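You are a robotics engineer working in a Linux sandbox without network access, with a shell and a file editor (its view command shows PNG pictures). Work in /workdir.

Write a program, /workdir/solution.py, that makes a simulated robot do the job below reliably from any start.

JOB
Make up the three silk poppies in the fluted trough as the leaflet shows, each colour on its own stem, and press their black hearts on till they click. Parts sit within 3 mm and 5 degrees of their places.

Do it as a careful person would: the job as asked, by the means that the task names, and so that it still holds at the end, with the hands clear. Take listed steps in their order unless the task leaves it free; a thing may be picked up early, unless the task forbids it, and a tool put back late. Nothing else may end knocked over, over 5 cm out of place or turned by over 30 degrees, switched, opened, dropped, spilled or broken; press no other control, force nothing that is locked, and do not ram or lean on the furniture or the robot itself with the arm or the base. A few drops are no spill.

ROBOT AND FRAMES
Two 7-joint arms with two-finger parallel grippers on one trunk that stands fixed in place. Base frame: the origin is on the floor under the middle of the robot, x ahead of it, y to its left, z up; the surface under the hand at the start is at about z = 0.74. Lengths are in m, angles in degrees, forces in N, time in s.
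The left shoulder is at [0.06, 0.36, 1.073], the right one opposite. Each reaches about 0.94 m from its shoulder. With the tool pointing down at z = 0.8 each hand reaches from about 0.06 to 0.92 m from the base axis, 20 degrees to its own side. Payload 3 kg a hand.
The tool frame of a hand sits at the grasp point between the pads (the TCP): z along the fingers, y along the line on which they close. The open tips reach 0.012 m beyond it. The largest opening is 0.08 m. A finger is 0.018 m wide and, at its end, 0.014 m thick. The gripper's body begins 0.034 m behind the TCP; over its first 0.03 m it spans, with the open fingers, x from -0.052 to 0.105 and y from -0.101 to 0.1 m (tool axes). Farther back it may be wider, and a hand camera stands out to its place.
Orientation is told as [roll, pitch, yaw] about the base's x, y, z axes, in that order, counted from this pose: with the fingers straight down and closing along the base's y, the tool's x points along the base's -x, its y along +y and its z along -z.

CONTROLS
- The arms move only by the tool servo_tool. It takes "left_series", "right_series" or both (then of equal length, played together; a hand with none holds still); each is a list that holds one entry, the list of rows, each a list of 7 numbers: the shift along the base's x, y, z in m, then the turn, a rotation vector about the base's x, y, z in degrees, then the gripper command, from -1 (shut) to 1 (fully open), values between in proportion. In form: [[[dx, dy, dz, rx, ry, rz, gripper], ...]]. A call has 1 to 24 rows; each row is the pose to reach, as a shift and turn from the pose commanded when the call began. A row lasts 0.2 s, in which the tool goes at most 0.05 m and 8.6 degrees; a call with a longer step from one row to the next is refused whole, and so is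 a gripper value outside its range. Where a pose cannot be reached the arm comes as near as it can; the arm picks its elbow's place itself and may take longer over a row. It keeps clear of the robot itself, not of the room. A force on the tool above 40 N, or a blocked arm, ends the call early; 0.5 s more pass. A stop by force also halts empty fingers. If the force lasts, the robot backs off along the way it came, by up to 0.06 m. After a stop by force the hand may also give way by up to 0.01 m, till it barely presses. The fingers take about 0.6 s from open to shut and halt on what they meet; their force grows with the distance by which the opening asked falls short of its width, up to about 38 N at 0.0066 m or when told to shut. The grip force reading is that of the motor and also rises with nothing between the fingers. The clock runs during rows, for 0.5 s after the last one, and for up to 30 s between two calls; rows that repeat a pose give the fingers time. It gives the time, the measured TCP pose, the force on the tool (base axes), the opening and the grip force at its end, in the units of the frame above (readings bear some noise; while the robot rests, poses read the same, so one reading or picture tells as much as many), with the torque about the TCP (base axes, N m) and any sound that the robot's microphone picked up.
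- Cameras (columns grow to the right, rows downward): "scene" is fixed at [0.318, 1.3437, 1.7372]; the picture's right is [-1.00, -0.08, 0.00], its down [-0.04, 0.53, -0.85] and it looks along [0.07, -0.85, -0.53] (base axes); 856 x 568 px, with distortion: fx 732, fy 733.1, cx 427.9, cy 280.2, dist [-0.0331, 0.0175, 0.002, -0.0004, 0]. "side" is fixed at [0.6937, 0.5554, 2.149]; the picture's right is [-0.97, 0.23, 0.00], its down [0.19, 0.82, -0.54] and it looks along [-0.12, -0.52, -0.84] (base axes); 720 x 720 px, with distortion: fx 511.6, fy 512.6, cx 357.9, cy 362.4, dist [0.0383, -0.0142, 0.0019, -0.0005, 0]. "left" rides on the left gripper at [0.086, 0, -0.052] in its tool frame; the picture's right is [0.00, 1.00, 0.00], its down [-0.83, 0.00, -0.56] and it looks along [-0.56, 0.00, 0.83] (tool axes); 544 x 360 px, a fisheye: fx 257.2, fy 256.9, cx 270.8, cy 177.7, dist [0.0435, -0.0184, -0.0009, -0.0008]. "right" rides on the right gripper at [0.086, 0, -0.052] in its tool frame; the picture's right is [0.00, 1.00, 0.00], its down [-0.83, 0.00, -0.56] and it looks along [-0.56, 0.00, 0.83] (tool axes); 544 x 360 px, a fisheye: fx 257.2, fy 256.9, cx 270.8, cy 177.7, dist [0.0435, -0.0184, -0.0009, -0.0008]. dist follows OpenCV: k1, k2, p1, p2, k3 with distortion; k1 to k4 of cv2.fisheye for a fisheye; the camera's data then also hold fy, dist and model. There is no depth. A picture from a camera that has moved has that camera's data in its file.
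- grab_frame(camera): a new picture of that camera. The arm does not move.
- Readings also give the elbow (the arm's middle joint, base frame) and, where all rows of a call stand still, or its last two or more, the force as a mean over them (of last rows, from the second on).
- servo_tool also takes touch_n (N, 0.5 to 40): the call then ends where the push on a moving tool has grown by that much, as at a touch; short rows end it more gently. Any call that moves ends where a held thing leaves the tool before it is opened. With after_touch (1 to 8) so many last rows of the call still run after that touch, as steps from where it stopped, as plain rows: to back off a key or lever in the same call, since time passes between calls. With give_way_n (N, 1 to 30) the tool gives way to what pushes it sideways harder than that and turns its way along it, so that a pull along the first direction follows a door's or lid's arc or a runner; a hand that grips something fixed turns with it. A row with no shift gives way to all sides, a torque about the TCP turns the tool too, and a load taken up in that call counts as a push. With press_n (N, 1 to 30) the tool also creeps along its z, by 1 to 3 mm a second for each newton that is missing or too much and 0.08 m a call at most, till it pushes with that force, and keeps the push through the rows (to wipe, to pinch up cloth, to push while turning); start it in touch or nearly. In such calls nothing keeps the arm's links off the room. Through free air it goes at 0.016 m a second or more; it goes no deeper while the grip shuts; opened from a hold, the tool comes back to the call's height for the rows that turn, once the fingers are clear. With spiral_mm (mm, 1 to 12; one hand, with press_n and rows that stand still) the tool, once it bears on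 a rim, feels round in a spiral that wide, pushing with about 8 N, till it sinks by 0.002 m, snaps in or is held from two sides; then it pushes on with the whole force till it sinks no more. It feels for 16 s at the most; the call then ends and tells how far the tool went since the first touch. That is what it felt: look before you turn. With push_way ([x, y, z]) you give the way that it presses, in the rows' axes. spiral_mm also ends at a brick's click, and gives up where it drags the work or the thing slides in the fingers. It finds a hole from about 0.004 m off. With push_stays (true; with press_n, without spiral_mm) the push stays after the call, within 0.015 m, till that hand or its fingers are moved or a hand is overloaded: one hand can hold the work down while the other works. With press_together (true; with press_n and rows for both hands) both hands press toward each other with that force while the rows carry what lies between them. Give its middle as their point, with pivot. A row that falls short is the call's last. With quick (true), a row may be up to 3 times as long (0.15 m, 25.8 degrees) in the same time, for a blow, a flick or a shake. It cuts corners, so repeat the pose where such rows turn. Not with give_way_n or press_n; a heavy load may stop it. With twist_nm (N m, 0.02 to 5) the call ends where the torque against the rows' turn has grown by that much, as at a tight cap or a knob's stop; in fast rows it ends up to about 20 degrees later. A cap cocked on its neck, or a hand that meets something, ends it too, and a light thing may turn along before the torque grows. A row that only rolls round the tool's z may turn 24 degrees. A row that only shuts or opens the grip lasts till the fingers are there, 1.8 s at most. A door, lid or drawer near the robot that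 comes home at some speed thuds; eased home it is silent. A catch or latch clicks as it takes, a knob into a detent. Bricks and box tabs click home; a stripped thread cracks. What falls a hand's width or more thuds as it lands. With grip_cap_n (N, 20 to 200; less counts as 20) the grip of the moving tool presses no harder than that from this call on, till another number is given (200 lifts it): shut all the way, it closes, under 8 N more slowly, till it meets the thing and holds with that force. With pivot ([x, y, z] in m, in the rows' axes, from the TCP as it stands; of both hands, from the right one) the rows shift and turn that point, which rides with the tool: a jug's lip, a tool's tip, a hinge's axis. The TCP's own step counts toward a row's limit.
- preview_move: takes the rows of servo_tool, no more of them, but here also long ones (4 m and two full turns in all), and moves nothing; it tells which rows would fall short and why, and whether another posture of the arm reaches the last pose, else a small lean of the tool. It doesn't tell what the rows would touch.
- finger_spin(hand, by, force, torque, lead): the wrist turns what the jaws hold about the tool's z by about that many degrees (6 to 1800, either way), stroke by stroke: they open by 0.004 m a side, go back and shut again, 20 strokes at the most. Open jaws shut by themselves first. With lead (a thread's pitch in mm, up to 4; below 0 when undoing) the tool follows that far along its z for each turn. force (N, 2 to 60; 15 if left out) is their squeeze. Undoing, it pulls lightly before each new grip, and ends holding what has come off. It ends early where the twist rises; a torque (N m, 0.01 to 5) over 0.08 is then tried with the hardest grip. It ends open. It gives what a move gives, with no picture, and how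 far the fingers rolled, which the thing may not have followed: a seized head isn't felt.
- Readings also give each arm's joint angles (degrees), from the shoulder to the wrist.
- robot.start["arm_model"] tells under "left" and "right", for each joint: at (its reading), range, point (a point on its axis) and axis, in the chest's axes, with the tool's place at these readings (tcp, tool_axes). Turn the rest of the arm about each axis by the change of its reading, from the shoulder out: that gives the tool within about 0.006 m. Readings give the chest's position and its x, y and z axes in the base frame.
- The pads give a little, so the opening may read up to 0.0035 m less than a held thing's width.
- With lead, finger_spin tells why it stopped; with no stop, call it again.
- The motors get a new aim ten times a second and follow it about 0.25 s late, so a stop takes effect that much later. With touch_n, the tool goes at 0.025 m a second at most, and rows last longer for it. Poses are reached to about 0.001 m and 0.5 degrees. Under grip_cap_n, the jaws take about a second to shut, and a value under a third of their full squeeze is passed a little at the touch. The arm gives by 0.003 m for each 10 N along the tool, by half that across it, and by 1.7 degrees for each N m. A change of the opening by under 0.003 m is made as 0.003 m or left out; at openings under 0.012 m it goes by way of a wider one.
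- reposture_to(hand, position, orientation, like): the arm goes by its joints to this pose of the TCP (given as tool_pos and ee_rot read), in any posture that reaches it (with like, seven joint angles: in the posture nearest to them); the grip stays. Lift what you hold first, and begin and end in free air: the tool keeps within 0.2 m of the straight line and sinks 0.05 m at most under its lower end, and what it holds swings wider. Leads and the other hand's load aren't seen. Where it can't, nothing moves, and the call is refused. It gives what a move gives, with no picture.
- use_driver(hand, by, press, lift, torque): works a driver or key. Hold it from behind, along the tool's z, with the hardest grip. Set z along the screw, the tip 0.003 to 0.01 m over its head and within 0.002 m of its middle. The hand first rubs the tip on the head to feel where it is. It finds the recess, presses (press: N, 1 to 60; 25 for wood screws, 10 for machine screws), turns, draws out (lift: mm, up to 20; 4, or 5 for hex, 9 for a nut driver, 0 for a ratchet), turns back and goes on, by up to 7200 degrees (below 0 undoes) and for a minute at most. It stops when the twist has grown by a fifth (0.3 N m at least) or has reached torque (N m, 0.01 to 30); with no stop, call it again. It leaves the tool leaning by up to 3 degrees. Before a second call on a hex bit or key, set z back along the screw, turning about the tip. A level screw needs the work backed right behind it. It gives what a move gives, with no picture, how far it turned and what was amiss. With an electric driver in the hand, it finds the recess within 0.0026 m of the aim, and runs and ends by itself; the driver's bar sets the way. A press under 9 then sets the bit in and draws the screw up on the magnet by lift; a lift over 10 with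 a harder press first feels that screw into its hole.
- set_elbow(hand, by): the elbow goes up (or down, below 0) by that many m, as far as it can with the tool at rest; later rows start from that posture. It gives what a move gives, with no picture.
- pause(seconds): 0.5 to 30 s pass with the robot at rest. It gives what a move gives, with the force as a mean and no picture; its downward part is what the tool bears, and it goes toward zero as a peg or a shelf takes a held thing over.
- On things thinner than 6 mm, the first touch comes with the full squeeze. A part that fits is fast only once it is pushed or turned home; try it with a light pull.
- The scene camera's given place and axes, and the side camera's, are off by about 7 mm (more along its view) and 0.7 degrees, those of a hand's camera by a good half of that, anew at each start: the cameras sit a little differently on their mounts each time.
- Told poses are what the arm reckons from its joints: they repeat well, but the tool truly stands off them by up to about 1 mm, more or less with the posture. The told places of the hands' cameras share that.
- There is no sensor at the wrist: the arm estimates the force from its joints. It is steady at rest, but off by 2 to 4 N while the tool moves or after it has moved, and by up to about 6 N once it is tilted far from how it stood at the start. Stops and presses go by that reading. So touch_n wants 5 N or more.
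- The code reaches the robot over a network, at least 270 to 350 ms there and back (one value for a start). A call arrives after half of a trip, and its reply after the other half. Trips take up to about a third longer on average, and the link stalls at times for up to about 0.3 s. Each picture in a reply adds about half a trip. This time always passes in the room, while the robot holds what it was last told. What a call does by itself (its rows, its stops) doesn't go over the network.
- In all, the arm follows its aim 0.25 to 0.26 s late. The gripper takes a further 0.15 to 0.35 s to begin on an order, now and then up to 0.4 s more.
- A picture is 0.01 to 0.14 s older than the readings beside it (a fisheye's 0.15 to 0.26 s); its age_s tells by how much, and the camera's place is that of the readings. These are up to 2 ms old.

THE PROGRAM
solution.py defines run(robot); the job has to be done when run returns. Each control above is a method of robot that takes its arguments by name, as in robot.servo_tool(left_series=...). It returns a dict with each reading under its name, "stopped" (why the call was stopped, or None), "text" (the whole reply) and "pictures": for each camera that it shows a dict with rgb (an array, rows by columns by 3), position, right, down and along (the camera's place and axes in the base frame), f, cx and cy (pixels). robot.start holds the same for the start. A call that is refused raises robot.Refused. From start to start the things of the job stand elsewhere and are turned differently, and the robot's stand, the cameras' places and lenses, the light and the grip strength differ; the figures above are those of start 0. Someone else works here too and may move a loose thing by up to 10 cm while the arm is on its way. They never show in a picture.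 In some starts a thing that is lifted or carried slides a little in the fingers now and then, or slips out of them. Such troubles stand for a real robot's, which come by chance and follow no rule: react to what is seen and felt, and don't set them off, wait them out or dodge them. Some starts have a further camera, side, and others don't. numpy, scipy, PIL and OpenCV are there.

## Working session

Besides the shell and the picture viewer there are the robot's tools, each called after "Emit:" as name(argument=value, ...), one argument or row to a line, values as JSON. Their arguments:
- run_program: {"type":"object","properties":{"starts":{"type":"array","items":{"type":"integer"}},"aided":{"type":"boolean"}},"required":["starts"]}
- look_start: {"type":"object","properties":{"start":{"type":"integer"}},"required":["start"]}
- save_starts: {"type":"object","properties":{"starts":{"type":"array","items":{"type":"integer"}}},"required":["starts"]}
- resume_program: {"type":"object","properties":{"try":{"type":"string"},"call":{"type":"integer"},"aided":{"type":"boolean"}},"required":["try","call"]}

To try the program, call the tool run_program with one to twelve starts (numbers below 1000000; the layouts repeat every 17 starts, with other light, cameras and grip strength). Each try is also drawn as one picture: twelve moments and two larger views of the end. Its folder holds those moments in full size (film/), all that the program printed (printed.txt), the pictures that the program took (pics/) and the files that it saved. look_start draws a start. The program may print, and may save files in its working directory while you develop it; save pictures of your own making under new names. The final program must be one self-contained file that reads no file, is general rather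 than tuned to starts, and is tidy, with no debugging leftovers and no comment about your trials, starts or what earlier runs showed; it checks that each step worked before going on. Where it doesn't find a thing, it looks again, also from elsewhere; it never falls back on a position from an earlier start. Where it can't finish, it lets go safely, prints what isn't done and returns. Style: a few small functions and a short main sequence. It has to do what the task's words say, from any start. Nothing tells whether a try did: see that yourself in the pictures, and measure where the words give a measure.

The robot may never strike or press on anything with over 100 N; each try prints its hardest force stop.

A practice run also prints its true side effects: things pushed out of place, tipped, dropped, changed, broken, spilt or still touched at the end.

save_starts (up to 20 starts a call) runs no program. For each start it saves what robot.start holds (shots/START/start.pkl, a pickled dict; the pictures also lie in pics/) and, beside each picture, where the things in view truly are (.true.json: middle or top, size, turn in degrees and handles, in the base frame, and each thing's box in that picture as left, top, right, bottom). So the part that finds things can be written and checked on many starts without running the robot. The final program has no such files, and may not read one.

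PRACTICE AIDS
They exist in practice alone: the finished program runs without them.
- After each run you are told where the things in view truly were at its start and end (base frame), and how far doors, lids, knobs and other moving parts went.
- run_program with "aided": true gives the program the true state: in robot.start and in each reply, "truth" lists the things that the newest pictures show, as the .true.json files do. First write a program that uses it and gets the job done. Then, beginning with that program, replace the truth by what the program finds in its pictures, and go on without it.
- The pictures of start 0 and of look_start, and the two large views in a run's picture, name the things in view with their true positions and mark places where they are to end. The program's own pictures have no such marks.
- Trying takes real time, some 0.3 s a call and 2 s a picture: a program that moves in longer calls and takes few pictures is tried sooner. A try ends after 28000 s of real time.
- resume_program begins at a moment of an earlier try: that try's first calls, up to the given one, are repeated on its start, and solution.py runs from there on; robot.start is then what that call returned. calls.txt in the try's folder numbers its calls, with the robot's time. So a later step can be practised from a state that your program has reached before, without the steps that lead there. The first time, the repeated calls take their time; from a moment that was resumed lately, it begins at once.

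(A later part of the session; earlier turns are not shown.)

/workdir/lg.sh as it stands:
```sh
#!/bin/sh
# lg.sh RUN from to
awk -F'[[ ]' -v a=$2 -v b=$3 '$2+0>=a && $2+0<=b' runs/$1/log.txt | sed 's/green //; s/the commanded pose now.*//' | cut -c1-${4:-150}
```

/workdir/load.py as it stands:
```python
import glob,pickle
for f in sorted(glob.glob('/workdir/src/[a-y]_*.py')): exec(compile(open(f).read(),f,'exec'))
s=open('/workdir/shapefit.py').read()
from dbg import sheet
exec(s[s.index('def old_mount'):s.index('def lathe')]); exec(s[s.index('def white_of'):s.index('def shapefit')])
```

Emit:
run_program(
  starts=[205,206,207,208,210,212,215,219],
)

```text
start 205: the program ran to its end; ended at 1271 s after 687 calls; force stops 0; side effects: none; picture: runs/028_start205/film.png
truly, at the start (base frame, m): fluted trough middle [0.799, -0.043, 0.767], turned -76.0 degrees; short stem middle [0.86, 0.198, 0.812], turned -90.0 degrees; leaf pair middle [0.776, 0.145, 0.748], turned -75.0 degrees; flower calyx middle [0.719, 0.172, 0.744], turned -102.0 degrees; wide petal ring middle [0.874, -0.225, 0.748], turned -92.0 degrees; small petal cup middle [0.607, -0.33, 0.751], turned -54.0 degrees; long stem middle [0.86, 0.299, 0.842], turned -90.0 degrees; leaf pair middle [0.8, 0.265, 0.748], turned -13.0 degrees; flower calyx middle [0.647, 0.251, 0.744], turned -2.0 degrees; wide petal ring middle [0.781, -0.43, 0.748], turned -58.0 degrees; small petal cup middle [0.673, -0.206, 0.751], turned -12.0 degrees; medium stem middle [0.86, 0.247, 0.827], turned -90.0 degrees; leaf pair middle [0.768, 0.363, 0.748], turned -12.0 degrees; flower calyx middle [0.689, 0.315, 0.744], turned 4.0 degrees; wide petal ring middle [0.797, -0.245, 0.748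], turned 6.0 degrees; small petal cup middle [0.678, -0.371, 0.751], turned -5.0 degrees
truly, at the end (base frame, m): fluted trough middle [0.799, -0.043, 0.767], turned -76.0 degrees; short stem middle [0.778, 0.04, 0.826], turned -110.0 degrees; leaf pair middle [0.778, 0.04, 0.83], turned -51.0 degrees; flower calyx middle [0.819, -0.125, 0.901], turned -66.0 degrees; wide petal ring middle [0.779, 0.04, 0.884], turned -149.0 degrees; small petal cup middle [0.778, 0.04, 0.892], turned -112.0 degrees; long stem middle [0.798, -0.043, 0.856], turned -107.0 degrees; leaf pair middle [0.798, -0.042, 0.854], turned -50.0 degrees; flower calyx middle [0.799, -0.043, 0.931], turned -19.0 degrees; wide petal ring middle [0.799, -0.043, 0.944], turned -76.0 degrees; small petal cup middle [0.798, -0.043, 0.952], turned -40.0 degrees; medium stem middle [0.819, -0.125, 0.841], turned -169.0 degrees; leaf pair middle [0.819, -0.125, 0.842], turned -51.0 degrees; flower calyx middle [0.778, 0.04, 0.871], turned -28.0 degrees; wide petal ring middle [0.819, -0.125, 0.914], turned -75.0 degrees; small petal cup middle [0.82, -0.125, 0.922], turned 105.0 degrees
[506] the heart of the blue poppy: the black heart is not where it was
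[586] the heart of the cream poppy: the deep green tip for heart is not where it was
calls 687 sim 1271.3 real 1570 me me lo sh _ le le T5 le T-7 ca ca ca ri ri _ ri cu cu cu he(-1.2,0) CLICK L2 he CLICK L7 S L0 he(-1.2,0) CLICK L0

start 206: the program ran to its end; ended at 1389 s after 746 calls; force stops 0; side effects: none; picture: runs/028_start206/film.png
truly, at the start (base frame, m): fluted trough middle [0.777, -0.034, 0.767], turned -91.0 degrees; short stem middle [0.86, 0.198, 0.812], turned -90.0 degrees; leaf pair middle [0.8, 0.159, 0.748], turned -62.0 degrees; flower calyx middle [0.709, 0.18, 0.744], turned -92.0 degrees; wide petal ring middle [0.84, -0.313, 0.748], turned -72.0 degrees; small petal cup middle [0.672, -0.437, 0.751], turned -42.0 degrees; long stem middle [0.86, 0.299, 0.842], turned -90.0 degrees; leaf pair middle [0.745, 0.275, 0.748], turned -5.0 degrees; flower calyx middle [0.589, 0.167, 0.744], turned -13.0 degrees; wide petal ring middle [0.785, -0.446, 0.748], turned -54.0 degrees; small petal cup middle [0.622, -0.138, 0.751], turned -49.0 degrees; medium stem middle [0.86, 0.247, 0.827], turned -90.0 degrees; leaf pair middle [0.873, 0.38, 0.748], turned -3.0 degrees; flower calyx middle [0.811, 0.26, 0.744], turned -11.0 degrees; wide petal ring middle [0.77, -0.206, 0.748], turned -11.0 degrees; small petal cup middle [0.666, -0.284, 0.751], turned 6.0 degrees
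truly, at the end (base frame, m): fluted trough middle [0.777, -0.034, 0.767], turned -91.0 degrees; short stem middle [0.778, 0.049, 0.826], turned -103.0 degrees; leaf pair middle [0.778, 0.05, 0.83], turned -69.0 degrees; flower calyx middle [0.777, -0.035, 0.931], turned -115.0 degrees; wide petal ring middle [0.777, 0.047, 0.884], turned -19.0 degrees; small petal cup middle [0.777, 0.047, 0.892], turned -54.0 degrees; long stem middle [0.777, -0.034, 0.856], turned -111.0 degrees; leaf pair middle [0.775, -0.119, 0.842], turned -65.0 degrees; flower calyx middle [0.775, -0.119, 0.901], turned -48.0 degrees; wide petal ring middle [0.777, -0.035, 0.944], turned 55.0 degrees; small petal cup middle [0.777, -0.035, 0.952], turned -54.0 degrees; medium stem middle [0.775, -0.119, 0.841], turned 170.0 degrees; leaf pair middle [0.776, -0.034, 0.854], turned -99.0 degrees; flower calyx middle [0.777, 0.048, 0.871], turned -64.0 degrees; wide petal ring middle [0.775, -0.119, 0.914], turned -20.0 degrees; small petal cup middle [0.775, -0.119, 0.922], turned 89.0 degrees
[260] the leaves of the red poppy: the green leaves sits too badly in the fingers
[281] the leaves of the red poppy: the green leaves is not where it was
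calls 746 sim 1388.6 real 1613 me loX loX loX loX loX loX loX lo(2.4,0) sh le le _ le T7 ca ca ca ri ri _ ri cu cu _ cu he CLICK L3 he(1.2,0) CLICK L1 he(1.2,0) CLICK L4

start 207: the program ran to its end; ended at 798 s after 555 calls; force stops 0; side effects: none; picture: runs/028_start207/film.png
truly, at the start (base frame, m): fluted trough middle [0.731, -0.046, 0.767], turned -102.0 degrees; short stem middle [0.86, 0.198, 0.812], turned -90.0 degrees; leaf pair middle [0.76, 0.159, 0.748], turned -63.0 degrees; flower calyx middle [0.673, 0.182, 0.744], turned -81.0 degrees; wide petal ring middle [0.822, -0.33, 0.748], turned -73.0 degrees; small petal cup middle [0.611, -0.379, 0.751], turned -54.0 degrees; long stem middle [0.86, 0.299, 0.842], turned -90.0 degrees; leaf pair middle [0.754, 0.245, 0.748], turned -14.0 degrees; flower calyx middle [0.628, 0.179, 0.744], turned 0.0 degrees; wide petal ring middle [0.84, -0.448, 0.748], turned -62.0 degrees; small petal cup middle [0.608, -0.112, 0.751], turned -4.0 degrees; medium stem middle [0.86, 0.247, 0.827], turned -90.0 degrees; leaf pair middle [0.657, 0.348, 0.748], turned 5.0 degrees; flower calyx middle [0.773, 0.302, 0.744], turned -15.0 degrees; wide petal ring middle [0.78, -0.239, 0.748], turned -34.0 degrees; small petal cup middle [0.659, -0.304, 0.751], turned 34.0 degrees
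truly, at the end (base frame, m): fluted trough middle [0.731, -0.046, 0.767], turned -102.0 degrees; short stem middle [0.86, 0.198, 0.812], turned -90.0 degrees; leaf pair middle [0.76, 0.159, 0.748], turned -63.0 degrees; flower calyx middle [0.673, 0.182, 0.744], turned -81.0 degrees; wide petal ring middle [0.822, -0.33, 0.748], turned -73.0 degrees; small petal cup middle [0.611, -0.379, 0.751], turned -54.0 degrees; long stem middle [0.653, 0.542, 0.745], turned -43.0 degrees; leaf pair middle [0.754, 0.245, 0.748], turned -14.0 degrees; flower calyx middle [0.628, 0.179, 0.744], turned 0.0 degrees; wide petal ring middle [0.84, -0.448, 0.748], turned -62.0 degrees; small petal cup middle [0.608, -0.112, 0.751], turned -4.0 degrees; medium stem middle [0.714, -0.13, 0.841], turned 153.0 degrees; leaf pair middle [0.657, 0.348, 0.748], turned 5.0 degrees; flower calyx middle [0.773, 0.302, 0.744], turned -15.0 degrees; wide petal ring middle [0.78, -0.239, 0.748], turned -34.0 degrees; small petal cup middle [0.659, -0.304, 0.751], turned 34.0 degrees
[169] the stem of the cream poppy: the green long stem does not go in
[333] the stem of the cream poppy: the green long stem does not go in
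[485] the stem of the cream poppy: the green long stem does not go in
[487] the stem of the cream poppy: the left arm stopped: stopped in row 14 (left hand): the held thing left the tool; the commanded pose is now the measured
[500] the stem of the cream poppy: the green long stem is not to be seen
[513] the stem of the cream poppy: the green long stem is not to be seen
[527] the stem of the cream poppy: the green long stem is not to be seen
[540] the stem of the cream poppy: the green long stem is not to be seen
[553] the stem of the cream poppy: the green long stem is not to be seen
[553] Not done: the stem of the cream poppy, and what comes after it.
calls 555 sim 798.2 real 979 me loX loX loX loX loX loX loX loX loX loX lo(1.2,0) loX loX loX loX loX loX loX loX loX lo loX loX loX loX loX loX loX loX loX

start 208: the program ran to its end; ended at 1435 s after 749 calls; force stops 0; side effects: none; picture: runs/028_start208/film.png
truly, at the start (base frame, m): fluted trough middle [0.767, -0.054, 0.767], turned -68.0 degrees; short stem middle [0.86, 0.198, 0.812], turned -90.0 degrees; leaf pair middle [0.781, 0.148, 0.748], turned -86.0 degrees; flower calyx middle [0.694, 0.153, 0.744], turned -97.0 degrees; wide petal ring middle [0.854, -0.303, 0.748], turned -90.0 degrees; small petal cup middle [0.676, -0.389, 0.751], turned -99.0 degrees; long stem middle [0.86, 0.299, 0.842], turned -90.0 degrees; leaf pair middle [0.798, 0.226, 0.748], turned -30.0 degrees; flower calyx middle [0.822, 0.103, 0.744], turned -9.0 degrees; wide petal ring middle [0.879, -0.433, 0.748], turned -61.0 degrees; small petal cup middle [0.626, -0.226, 0.751], turned -38.0 degrees; medium stem middle [0.86, 0.247, 0.827], turned -90.0 degrees; leaf pair middle [0.726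, 0.377, 0.748], turned 4.0 degrees; flower calyx middle [0.8, 0.278, 0.744], turned -5.0 degrees; wide petal ring middle [0.759, -0.27, 0.748], turned -10.0 degrees; small petal cup middle [0.592, -0.326, 0.751], turned 14.0 degrees
truly, at the end (base frame, m): fluted trough middle [0.767, -0.054, 0.767], turned -68.0 degrees; short stem middle [0.735, 0.025, 0.826], turned -106.0 degrees; leaf pair middle [0.767, -0.054, 0.854], turned -42.0 degrees; flower calyx middle [0.799, -0.133, 0.901], turned -23.0 degrees; wide petal ring middle [0.735, 0.025, 0.884], turned -140.0 degrees; small petal cup middle [0.735, 0.024, 0.892], turned -105.0 degrees; long stem middle [0.767, -0.054, 0.856], turned -118.0 degrees; leaf pair middle [0.736, 0.024, 0.83], turned 144.0 degrees; flower calyx middle [0.736, 0.024, 0.871], turned 122.0 degrees; wide petal ring middle [0.768, -0.054, 0.944], turned -67.0 degrees; small petal cup middle [0.768, -0.054, 0.952], turned -30.0 degrees; medium stem middle [0.799, -0.133, 0.841], turned 175.0 degrees; leaf pair middle [0.799, -0.133, 0.842], turned 136.0 degrees; flower calyx middle [0.768, -0.054, 0.931], turned -31.0 degrees; wide petal ring middle [0.799, -0.133, 0.914], turned -67.0 degrees; small petal cup middle [0.799, -0.132, 0.922], turned 112.0 degrees
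[460] the cup of the cream poppy: the fingers did not close on the cream cup
[553] the heart of the cream poppy: there is no room to take the black heart to its place
[642] the heart of the red poppy: there is no room to take the black heart to its place
[654] the heart of the red poppy: there is no room to take the black heart to its place
[667] the heart of the red poppy: there is no room to take the black heart to its place
[681] the heart of the red poppy: there is no room to take the black heart to its place
[694] the heart of the red poppy: there is no room to take the black heart to its place
[707] the heart of the red poppy: there is no room to take the black heart to its place
[721] the heart of the red poppy: there is no room to take the black heart to its place
[734] the heart of the red poppy: there is no room to take the black heart to its place
[747] the heart of the red poppy: there is no room to take the black heart to its place
[747] Not done: the heart of the red poppy, and what comes after it.
calls 749 sim 1435.3 real 1703 me me lo sh le T12 T-2 le le ca ca _ ca ri ri ri cu cu T-4 cu he CLICK L2 he NOCLICK L8 S L2 CLICK L1

start 210: the program ran to its end; ended at 1380 s after 771 calls; force stops 0; side effects: none; picture: runs/028_start210/film.png
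truly, at the start (base frame, m): fluted trough middle [0.782, -0.044, 0.767], turned -91.0 degrees; short stem middle [0.86, 0.198, 0.812], turned -90.0 degrees; leaf pair middle [0.794, 0.134, 0.748], turned -91.0 degrees; flower calyx middle [0.714, 0.056, 0.744], turned -87.0 degrees; wide petal ring middle [0.829, -0.309, 0.748], turned -79.0 degrees; small petal cup middle [0.609, -0.425, 0.751], turned -86.0 degrees; long stem middle [0.86, 0.299, 0.842], turned -90.0 degrees; leaf pair middle [0.804, 0.249, 0.748], turned -64.0 degrees; flower calyx middle [0.715, 0.231, 0.744], turned -60.0 degrees; wide petal ring middle [0.897, -0.43, 0.748], turned -33.0 degrees; small petal cup middle [0.615, -0.184, 0.751], turned -51.0 degrees; medium stem middle [0.86, 0.247, 0.827], turned -90.0 degrees; leaf pair middle [0.787, 0.397, 0.748], turned 4.0 degrees; flower calyx middle [0.594, 0.176, 0.744], turned -10.0 degrees; wide petal ring middle [0.811, -0.212, 0.748], turned -3.0 degrees; small petal cup middle [0.653, -0.262, 0.751], turned -13.0 degrees
truly, at the end (base frame, m): fluted trough middle [0.782, -0.044, 0.767], turned -91.0 degrees; short stem middle [0.783, 0.041, 0.826], turned -118.0 degrees; leaf pair middle [0.782, -0.043, 0.854], turned -67.0 degrees; flower calyx middle [0.783, 0.041, 0.871], turned -104.0 degrees; wide petal ring middle [0.783, 0.041, 0.884], turned -163.0 degrees; small petal cup middle [0.783, 0.041, 0.892], turned -126.0 degrees; long stem middle [0.782, -0.044, 0.856], turned -114.0 degrees; leaf pair middle [0.783, 0.041, 0.83], turned -64.0 degrees; flower calyx middle [0.782, -0.044, 0.931], turned -62.0 degrees; wide petal ring middle [0.782, -0.044, 0.944], turned 54.0 degrees; small petal cup middle [0.782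, -0.044, 0.952], turned 18.0 degrees; medium stem middle [0.781, -0.129, 0.841], turned -179.0 degrees; leaf pair middle [0.78, -0.129, 0.842], turned -124.0 degrees; flower calyx middle [0.781, -0.129, 0.901], turned -27.0 degrees; wide petal ring middle [0.781, -0.129, 0.914], turned -16.0 degrees; small petal cup middle [0.781, -0.129, 0.922], turned 99.0 degrees
[522] the cup of the cream poppy: the cream cup is not where it was
calls 771 sim 1380.1 real 1677 me meX me(1.2,0) loX loX loX loX loX loX lo(0.6,-1) sh le le T-2 le T-3 ca ca ca(-1.2,0) ri ri(-1.2,0) ri cu(-1.2,0) cu _ cu he CLICK L6 S L4 L4 S L0 he CLICK L2 he CLICK L0

start 212: the program ran to its end; ended at 1068 s after 535 calls; force stops 0; side effects: none; picture: runs/028_start212/film.png
truly, at the start (base frame, m): fluted trough middle [0.75, -0.033, 0.767], turned -103.0 degrees; short stem middle [0.86, 0.198, 0.812], turned -90.0 degrees; leaf pair middle [0.765, 0.154, 0.748], turned -70.0 degrees; flower calyx middle [0.582, 0.125, 0.744], turned -60.0 degrees; wide petal ring middle [0.887, -0.284, 0.748], turned -107.0 degrees; small petal cup middle [0.584, -0.434, 0.751], turned -87.0 degrees; long stem middle [0.86, 0.299, 0.842], turned -90.0 degrees; leaf pair middle [0.786, 0.241, 0.748], turned -33.0 degrees; flower calyx middle [0.682, 0.129, 0.744], turned -10.0 degrees; wide petal ring middle [0.867, -0.455, 0.748], turned -25.0 degrees; small petal cup middle [0.596, -0.165, 0.751], turned -7.0 degrees; medium stem middle [0.86, 0.247, 0.827], turned -90.0 degrees; leaf pair middle [0.744, 0.382, 0.748], turned 7.0 degrees; flower calyx middle [0.721, 0.298, 0.744], turned 8.0 degrees; wide petal ring middle [0.778, -0.217, 0.748], turned 11.0 degrees; small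 petal cup middle [0.8, -0.375, 0.751], turned 37.0 degrees
truly, at the end (base frame, m): fluted trough middle [0.75, -0.033, 0.767], turned -103.0 degrees; short stem middle [0.77, 0.049, 0.826], turned -126.0 degrees; leaf pair middle [0.77, 0.05, 0.83], turned -78.0 degrees; flower calyx middle [0.73, -0.116, 0.901], turned -108.0 degrees; wide petal ring middle [0.59, 0.06, 0.75], turned 157.0 degrees; small petal cup middle [0.584, -0.434, 0.751], turned -87.0 degrees; long stem middle [0.75, -0.034, 0.856], turned -111.0 degrees; leaf pair middle [0.75, -0.033, 0.854], turned -78.0 degrees; flower calyx middle [0.75, -0.034, 0.931], turned -25.0 degrees; wide petal ring middle [0.75, -0.034, 0.944], turned 42.0 degrees; small petal cup middle [0.596, -0.165, 0.751], turned -7.0 degrees; medium stem middle [0.73, -0.116, 0.841], turned -165.0 degrees; leaf pair middle [0.73, -0.116, 0.842], turned -78.0 degrees; flower calyx middle [0.769, 0.049, 0.871], turned -53.0 degrees; wide petal ring middle [0.731, -0.116, 0.914], turned -31.0 degrees; small petal cup middle [0.8, -0.375, 0.751], turned 37.0 degrees
[362] the ring of the red poppy: the left arm stopped: stopped in row 1 (left hand): the held thing left the tool; the commanded pose is now the measured on
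[383] the ring of the red poppy: the red ring is not where it was
[404] the ring of the red poppy: the red ring is not where it was
[425] the ring of the red poppy: the red ring is not where it was
[445] the ring of the red poppy: the red ring is not where it was
[468] the ring of the red poppy: the red ring is not where it was
[490] the ring of the red poppy: the red ring is not where it was
[510] the ring of the red poppy: the red ring is not where it was
[533] the ring of the red poppy: the red ring is not where it was
[533] Not done: the ring of the red poppy, and what comes after it.
calls 535 sim 1067.8 real 1183 me loX lo(1.2,0) sh le le le ca ca ca ri ri(-1.2,0) _

start 215: the program ran to its end; ended at 1044 s after 573 calls; force stops 0; side effects: none; picture: runs/028_start215/film.png
truly, at the start (base frame, m): fluted trough middle [0.725, -0.049, 0.767], turned -79.0 degrees; short stem middle [0.86, 0.198, 0.812], turned -90.0 degrees; leaf pair middle [0.757, 0.166, 0.748], turned -80.0 degrees; flower calyx middle [0.611, 0.113, 0.744], turned -100.0 degrees; wide petal ring middle [0.754, -0.317, 0.748], turned -89.0 degrees; small petal cup middle [0.584, -0.414, 0.751], turned -53.0 degrees; long stem middle [0.86, 0.299, 0.842], turned -90.0 degrees; leaf pair middle [0.772, 0.251, 0.748], turned -27.0 degrees; flower calyx middle [0.658, 0.138, 0.744], turned -55.0 degrees; wide petal ring middle [0.812, -0.432, 0.748], turned -48.0 degrees; small petal cup middle [0.596, -0.16, 0.751], turned -67.0 degrees; medium stem middle [0.86, 0.247, 0.827], turned -90.0 degrees; leaf pair middle [0.682, 0.392, 0.748], turned 34.0 degrees; flower calyx middle [0.639, 0.316, 0.744], turned 3.0 degrees; wide petal ring middle [0.801, -0.235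, 0.748], turned -21.0 degrees; small petal cup middle [0.712, -0.245, 0.751], turned 15.0 degrees
truly, at the end (base frame, m): fluted trough middle [0.725, -0.049, 0.767], turned -79.0 degrees; short stem middle [0.709, 0.035, 0.826], turned -106.0 degrees; leaf pair middle [0.709, 0.035, 0.83], turned -54.0 degrees; flower calyx middle [0.725, -0.05, 0.931], turned -131.0 degrees; wide petal ring middle [0.709, 0.034, 0.884], turned 137.0 degrees; small petal cup middle [0.709, 0.035, 0.892], turned -115.0 degrees; long stem middle [0.725, -0.049, 0.856], turned -112.0 degrees; leaf pair middle [0.725, -0.049, 0.854], turned -55.0 degrees; flower calyx middle [0.709, 0.034, 0.871], turned -25.0 degrees; wide petal ring middle [0.725, -0.049, 0.944], turned -78.0 degrees; small petal cup middle [0.725, -0.05, 0.952], turned -42.0 degrees; medium stem middle [0.741, -0.132, 0.841], turned 157.0 degrees; leaf pair middle [0.741, -0.133, 0.842], turned -55.0 degrees; flower calyx middle [0.741, -0.132, 0.901], turned -33.0 degrees; wide petal ring middle [0.741, -0.132, 0.914], turned -79.0 degrees; small petal cup middle [0.741, -0.132, 0.922], turned 100.0 degrees
[351] the cup of the blue poppy: the blue cup is not where it was
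calls 573 sim 1043.7 real 1343 me lo sh le le T3 le ca ca ca ri ri ri cu cu cu he(1.2,0) CLICK L1 he CLICK L1 he CLICK L1

start 219: the program ran to its end; ended at 1130 s after 624 calls; force stops 0; side effects: none; picture: runs/028_start219/film.png
truly, at the start (base frame, m): fluted trough middle [0.736, -0.034, 0.767], turned -77.0 degrees; short stem middle [0.86, 0.198, 0.812], turned -90.0 degrees; leaf pair middle [0.755, 0.148, 0.748], turned -63.0 degrees; flower calyx middle [0.592, 0.079, 0.744], turned -50.0 degrees; wide petal ring middle [0.81, -0.314, 0.748], turned -86.0 degrees; small petal cup middle [0.782, -0.45, 0.751], turned -76.0 degrees; long stem middle [0.86, 0.299, 0.842], turned -90.0 degrees; leaf pair middle [0.771, 0.249, 0.748], turned -24.0 degrees; flower calyx middle [0.668, 0.141, 0.744], turned -8.0 degrees; wide petal ring middle [0.875, -0.449, 0.748], turned -51.0 degrees; small petal cup middle [0.601, -0.228, 0.751], turned -35.0 degrees; medium stem middle [0.86, 0.247, 0.827], turned -90.0 degrees; leaf pair middle [0.76, 0.315, 0.748], turned -26.0 degrees; flower calyx middle [0.635, 0.3, 0.744], turned 4.0 degrees; wide petal ring middle [0.791, -0.234, 0.748], turned 14.0 degrees; small petal cup middle [0.682, -0.326, 0.751], turned 1.0 degrees
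truly, at the end (base frame, m): fluted trough middle [0.736, -0.034, 0.767], turned -77.0 degrees; short stem middle [0.716, 0.048, 0.826], turned -102.0 degrees; leaf pair middle [0.716, 0.048, 0.83], turned -51.0 degrees; flower calyx middle [0.755, -0.117, 0.901], turned -47.0 degrees; wide petal ring middle [0.716, 0.048, 0.884], turned -147.0 degrees; small petal cup middle [0.716, 0.048, 0.892], turned -113.0 degrees; long stem middle [0.735, -0.034, 0.856], turned -108.0 degrees; leaf pair middle [0.735, -0.034, 0.854], turned -52.0 degrees; flower calyx middle [0.716, 0.048, 0.871], turned -22.0 degrees; wide petal ring middle [0.735, -0.034, 0.944], turned -6.0 degrees; small petal cup middle [0.735, -0.034, 0.952], turned -42.0 degrees; medium stem middle [0.755, -0.117, 0.841], turned 165.0 degrees; leaf pair middle [0.754, -0.117, 0.842], turned -52.0 degrees; flower calyx middle [0.735, -0.034, 0.931], turned -9.0 degrees; wide petal ring middle [0.755, -0.117, 0.914], turned -4.0 degrees; small petal cup middle [0.755, -0.117, 0.922], turned 105.0 degrees
calls 624 sim 1129.5 real 1512 me loX lo(1.2,0) sh le le T5 le ca ca ca ri ri ri cu(1.2,0) cuX cu(2.4,0) cu he CLICK L0 he CLICK L7 S L1 he(-1.2,0) CLICK L0
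```

```bash
cd /workdir
ls runs/028_start207; ./lg.sh 028_start207 41 170 140 | grep -v SURVEY | head -60
```

```text
calls.txt
film
film.png
fits.pkl
log.txt
pics
printed.txt
solution.py
[41 76s]   SEAT medium stem dz -2.1 share 0.73 yaw err 0.0
[41 76s] PICK long stem left [855.5, 301.3, 743.3] y0.0 l2.4 h-4 t15 room 24
[47 87s]   locate long stem 3 [856.7, 301.9, 743.1] y0.0 l2.3 d [1.2, 0.6, -0.2] share 0.90
[51 92s]   grip long stem 1 [0.3, 3.3, -165.6] rot[1.2, -0.2, 3.9] d [3.9, -0.5, -0.0] share 0.90 gap 5.8 sag -1.2
[52 94s]  DROP [729.4, -45.1, 758.0] y-28.0 l0.0 h-32 t15 room 24
[60 105s]   grip long stem 4 [-2.3, -0.2, -165.7] rot[-0.1, -0.0, 3.9] d [-2.5, -3.5, -0.1] share 0.86 gap 5.8 sag -0.9
[60 105s]   locate white eyelet 3 [728.6, -45.2, 792.4] y0.0 l0.0 d [-0.9, -0.1, -0.1] share 0.93
[62 108s]   grip long stem 5 [0.2, -0.2, -165.5] rot[-0.1, -1.2, 3.9] d [2.5, -0.0, 0.3] share 0.85 gap 5.8 sag -0.9
[62 108s]   locate white eyelet 4 [728.6, -45.1, 792.4] y0.0 l0.0 d [-0.9, 0.0, -0.1] share 0.96
[64 111s]    lag 4.3 F [-0.1, 0.4, 6.7]
[65 112s]   PECK long stem None
[73 120s]   grip long stem 4 [-3.6, -0.2, -165.2] rot[-0.1, 0.2, 3.9] d [1.0, -0.0, 0.2] share 0.84 gap 5.8 sag -0.9
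[73 120s]   locate white eyelet 3 [728.4, -44.9, 792.5] y0.0 l0.0 d [-1.0, 0.2, -0.0] share 1.00
[75 122s]   grip long stem 5 [-2.8, -0.2, -165.2] rot[-0.1, -0.0, 3.9] d [-0.1, -0.0, -0.0] share 0.84 gap 5.8 sag -0.9
[75 122s]   locate white eyelet 4 [728.3, -44.9, 792.5] y0.0 l0.0 d [-1.1, 0.2, -0.0] share 1.00
[77 126s]    lag 4.7 F [-1.1, 0.3, 6.0]
[78 127s]   PECK long stem None
[86 135s]   grip long stem 4 [-3.9, -0.3, -165.2] rot[-0.1, 0.5, 3.9] d [-0.3, -0.1, 0.0] share 0.85 gap 6.1 sag -0.9
[86 135s]   locate white eyelet 3 [728.3, -45.0, 792.5] y0.0 l0.0 d [-1.2, 0.1, -0.0] share 1.00
[88 137s]   grip long stem 5 [-2.7, -0.3, -165.2] rot[-0.1, 0.3, 3.9] d [-0.1, -0.0, 0.0] share 0.85 gap 6.1 sag -0.9
[88 137s]   locate white eyelet 4 [728.4, -45.0, 792.5] y0.0 l0.0 d [-1.1, 0.1, -0.0] share 1.00
[90 141s]    lag 4.6 F [-1.2, 0.4, 6.4]
[91 142s]   PECK long stem None
[99 150s]   grip long stem 4 [-3.7, -0.2, -165.3] rot[-0.1, 0.4, 3.9] d [-2.2, 0.1, -0.1] share 0.85 gap 6.1 sag -0.9
[99 150s]   locate white eyelet 3 [728.0, -44.9, 792.5] y0.0 l0.0 d [-1.4, 0.2, -0.0] share 1.00
[101 152s]   grip long stem 5 [-1.5, -0.2, -165.2] rot[-0.1, -0.3, 3.9] d [1.4, -0.0, 0.1] share 0.84 gap 6.1 sag -0.9
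[101 152s]   locate white eyelet 4 [728.1, -44.8, 792.5] y0.0 l0.0 d [-1.3, 0.3, 0.0] share 1.00
[103 156s]    lag 4.5 F [-1.2, -0.8, 7.4]
[104 157s]   PECK long stem None
[112 165s]   grip long stem 4 [-2.5, -0.2, -165.3] rot[-0.1, -0.1, 3.9] d [-0.2, -0.0, -0.1] share 0.85 gap 6.1 sag -0.9
[112 165s]   locate white eyelet 3 [728.3, -45.0, 792.5] y0.0 l0.0 d [-1.2, 0.1, 0.0] share 1.00
[114 167s]   grip long stem 5 [-3.2, -0.2, -165.2] rot[-0.1, 0.2, 3.9] d [0.1, 0.0, 0.1] share 0.85 gap 6.1 sag -0.9
[114 167s]   locate white eyelet 4 [728.3, -44.9, 792.5] y0.0 l0.0 d [-1.1, 0.2, 0.0] share 0.99
[116 171s]    lag 4.7 F [-0.4, 1.3, 7.3]
[117 172s]   PECK long stem None
[125 180s]   grip long stem 4 [-4.5, -0.2, -165.2] rot[-0.1, 0.4, 3.9] d [-1.4, -0.0, -0.0] share 0.85 gap 6.1 sag -0.9
[125 180s]   locate white eyelet 3 [728.3, -45.1, 792.5] y0.0 l0.0 d [-1.2, 0.1, -0.0] share 0.98
[127 183s]   grip long stem 5 [-2.0, -0.2, -165.1] rot[-0.1, -0.4, 3.9] d [1.3, -0.0, 0.1] share 0.84 gap 6.1 sag -0.9
[127 183s]   locate white eyelet 4 [728.3, -45.0, 792.5] y0.0 l0.0 d [-1.1, 0.1, 0.0] share 0.97
[129 187s]    lag 4.6 F [-0.3, -0.5, 7.6]
[130 188s]   PECK long stem None
[138 196s]   grip long stem 4 [-3.9, -0.2, -165.1] rot[-0.1, 0.0, 3.9] d [-0.7, 0.0, 0.0] share 0.85 gap 6.1 sag -0.9
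[138 196s]   locate white eyelet 3 [728.1, -44.8, 792.5] y0.0 l0.0 d [-1.4, 0.3, -0.0] share 1.00
[140 198s]   grip long stem 5 [-3.9, -0.2, -165.1] rot[-0.1, -0.2, 3.9] d [0.0, 0.0, 0.1] share 0.85 gap 6.1 sag -0.9
[140 198s]   locate white eyelet 4 [728.1, -44.9, 792.5] y0.0 l0.0 d [-1.4, 0.2, -0.0] share 0.99
[142 202s]    lag 4.7 F [0.0, 1.0, 7.1]
[143 203s]   PECK long stem None
[151 210s]   grip long stem 4 [-3.2, -0.2, -164.9] rot[-0.1, -0.3, 3.9] d [1.5, 0.0, 0.1] share 0.85 gap 6.1 sag -0.9
[151 210s]   locate white eyelet 3 [728.1, -45.1, 792.5] y0.0 l0.0 d [-1.4, 0.0, 0.0] share 1.00
[153 213s]   grip long stem 5 [-5.0, -0.2, -164.8] rot[-0.1, 0.4, 3.9] d [-0.6, -0.0, 0.1] share 0.84 gap 6.1 sag -0.9
[153 213s]   locate white eyelet 4 [728.2, -45.0, 792.5] y0.0 l0.0 d [-1.3, 0.1, 0.0] share 0.98
[155 217s]    lag 4.6 F [0.3, 1.2, 6.9]
[156 218s]   PECK long stem None
[164 226s]   grip long stem 4 [-3.8, -0.2, -164.9] rot[-0.1, 0.1, 3.9] d [-0.1, -0.0, -0.0] share 0.84 gap 6.1 sag -0.9
[164 226s]   locate white eyelet 3 [728.4, -44.9, 792.5] y0.0 l0.0 d [-1.0, 0.2, -0.0] share 0.96
[166 228s]   grip long stem 5 [-4.1, -0.2, -164.9] rot[-0.1, 0.4, 3.9] d [-0.3, 0.0, -0.1] share 0.84 gap 6.1 sag -0.9
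[166 228s]   locate white eyelet 4 [728.5, -44.9, 792.5] y0.0 l0.0 d [-0.9, 0.2, -0.0] share 0.98
[168 232s]    lag 4.7 F [-0.8, 0.9, 6.7]
[169 233s]   PECK long stem None
[169 233s] PRINT the stem of the cream poppy: the long stem does not go in
```

```bash
cd /workdir && python3 vf.py 028_start207 list | awk '$2==60||$2==62||$2==75' ; for r in runs/028_*; do echo $r $(grep -E "grip (long|medium|short) stem [45]|PECK.*stem" $r/log.txt | sed -E 's/.*grip (.).* stem . \[([-0-9.]+),.*/\1\2/; s/.*PECK.*stem (.*)/=\1;/' | tr -d ' ' | head -36 | tr '\n' ' '); done
```

```text
17 60 feel_grip long stem [54, 56, 58, 60] 0.86
18 60 after_slide long stem [54, 56, 58, 60] 0.68
19 60 after_slide long stem [54, 56, 58, 60] 0.74
20 60 feel_grip foot [54] 0.86
21 60 locate eyelet [56, 58, 60] 0.93
22 62 feel_grip long stem [54, 56, 58, 60, 62] 0.85
23 62 after_slide long stem [54, 56, 58, 60, 62] 0.84
24 62 after_slide long stem [54, 56, 58, 60, 62] 0.85
25 62 feel_grip foot [54] 0.74
26 62 locate eyelet [56, 58, 60, 62] 0.96
32 75 feel_grip long stem [67, 69, 71, 73, 75] 0.84
33 75 after_slide long stem [67, 69, 71, 73, 75] 0.81
34 75 after_slide long stem [67, 69, 71, 73, 75] 0.85
35 75 feel_grip foot [67] 0.71
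36 75 locate eyelet [69, 71, 73, 75] 1.0
runs/028_start205 =(0,0); =(0,0); =(0,0); =(0,0);
runs/028_start206 =(0,0); =None; =None; =None; =None; =None; =None; =None; =(2.4,0); =(0,0);
runs/028_start207 =(0,0); =None; =None; =None; =None; =None; =None; =None; =None; =None; =None; =(1.2,0); =None; =None; =None; =None; =None; =None; =None; =None; =None; =(0,0); =None; =None; =None; =None; =None; =None; =None; =None; =None;
runs/028_start208 =(0,0); =(0,0); =(0,0); =(0,0);
runs/028_start210 =(0,0); =None; =(1.2,0); =None; =None; =None; =None; =None; =None; =(0.6,-1); =(0,0);
runs/028_start212 =(0,0); =None; =(1.2,0); =(0,0);
runs/028_start215 =(0,0); =(0,0); =(0,0);
runs/028_start219 =(0,0); =None; =(1.2,0); =(0,0);
```

```bash
cd /workdir && COLS=3 SZ=360 python3 vf.py 028_start207 20 25 35 p54 p62 p75; for r in runs/028_*; do echo $r $(grep -E "grip .* stem [145]|PECK.*stem" $r/log.txt | sed -E 's/.*grip green (.).* stem (.) \[([-0-9.]+),.*/\1\2:\3/; s/.*PECK.*stem (.*)/=\1;/' | tr -d ' ' | head -36 | tr '\n' ' '); done
```

```text
runs/028_start205 m1:5.8 m4:-2.2 m5:-2.5 =(0,0); m1:1.2 m4:-1.4 m5:-1.7 =(0,0); l1:1.9 l4:-1.6 l5:-0.7 =(0,0); s1:0.6 s4:0.0 s5:-0.6 =(0,0);
runs/028_start206 m1:5.7 m4:-1.3 m5:-1.6 =(0,0); l1:0.4 l4:-2.1 l5:0.4 =None; l4:-2.6 l5:-2.9 =None; l4:-2.8 l5:-3.0 =None; l4:-2.7 l5:-4.4 =None; l4:-2.8 l5:-2.7 =None; l4:-3.5 l5:-3.6 =None; l4:-2.6 l5:-4.7 =None; l4:-2.5 l5:-3.5 =(2.4,0); s1:0.2 s4:-0.6 s5:-0.8 =(0,0);
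runs/028_start207 m1:5.6 m4:-2.9 m5:-0.9 =(0,0); l1:0.3 l4:-2.3 l5:0.2 =None; l4:-3.6 l5:-2.8 =None; l4:-3.9 l5:-2.7 =None; l4:-3.7 l5:-1.5 =None; l4:-2.5 l5:-3.2 =None; l4:-4.5 l5:-2.0 =None; l4:-3.9 l5:-3.9 =None; l4:-3.2 l5:-5.0 =None; l4:-3.8 l5:-4.1 =None; l4:-4.8 l5:-6.0 =None; l4:-0.4
runs/028_start208 m1:5.0 m4:-1.3 m5:-1.5 =(0,0); m1:2.0 m4:-2.2 m5:-1.2 =(0,0); l1:1.4 l4:-2.0 l5:-0.6 =(0,0); s1:0.4 s4:0.5 s5:-0.3 =(0,0);
runs/028_start210 m1:6.6 m4:-2.3 m5:-1.7 =(0,0); m1:1.4 m4:0.3 m5:-1.0 =None; m4:-1.9 m5:-3.4 =(1.2,0); l1:1.6 l4:-2.1 l5:-0.7 =None; l4:0.4 l5:-2.3 =None; l4:-4.2 l5:-0.4 =None; l4:-3.9 l5:-2.6 =None; l4:-2.6 l5:-4.6 =None; l4:0.4 l5:-4.1 =None; l4:-3.1 l5:-4.0 =(0.6,-1); s1:0.4 s4:2.0 s5:-0.5
runs/028_start212 m1:3.5 m4:-1.7 m5:-2.4 =(0,0); l1:3.0 l4:-1.4 l5:1.1 =None; l4:-0.6 l5:-4.1 =(1.2,0); s1:0.6 s4:-0.9 s5:-2.0 =(0,0);
runs/028_start215 m1:5.6 m4:-3.5 m5:-1.0 =(0,0); l1:1.5 l4:-1.9 l5:-1.4 =(0,0); s1:-0.3 s4:0.4 s5:-1.2 =(0,0);
runs/028_start219 m1:6.4 m4:-2.9 m5:-1.1 =(0,0); l1:1.8 l4:-1.3 l5:0.9 =None; l4:-1.8 l5:-3.3 =(1.2,0); s1:-0.4 s4:-0.2 s5:-2.4 =(0,0);
```

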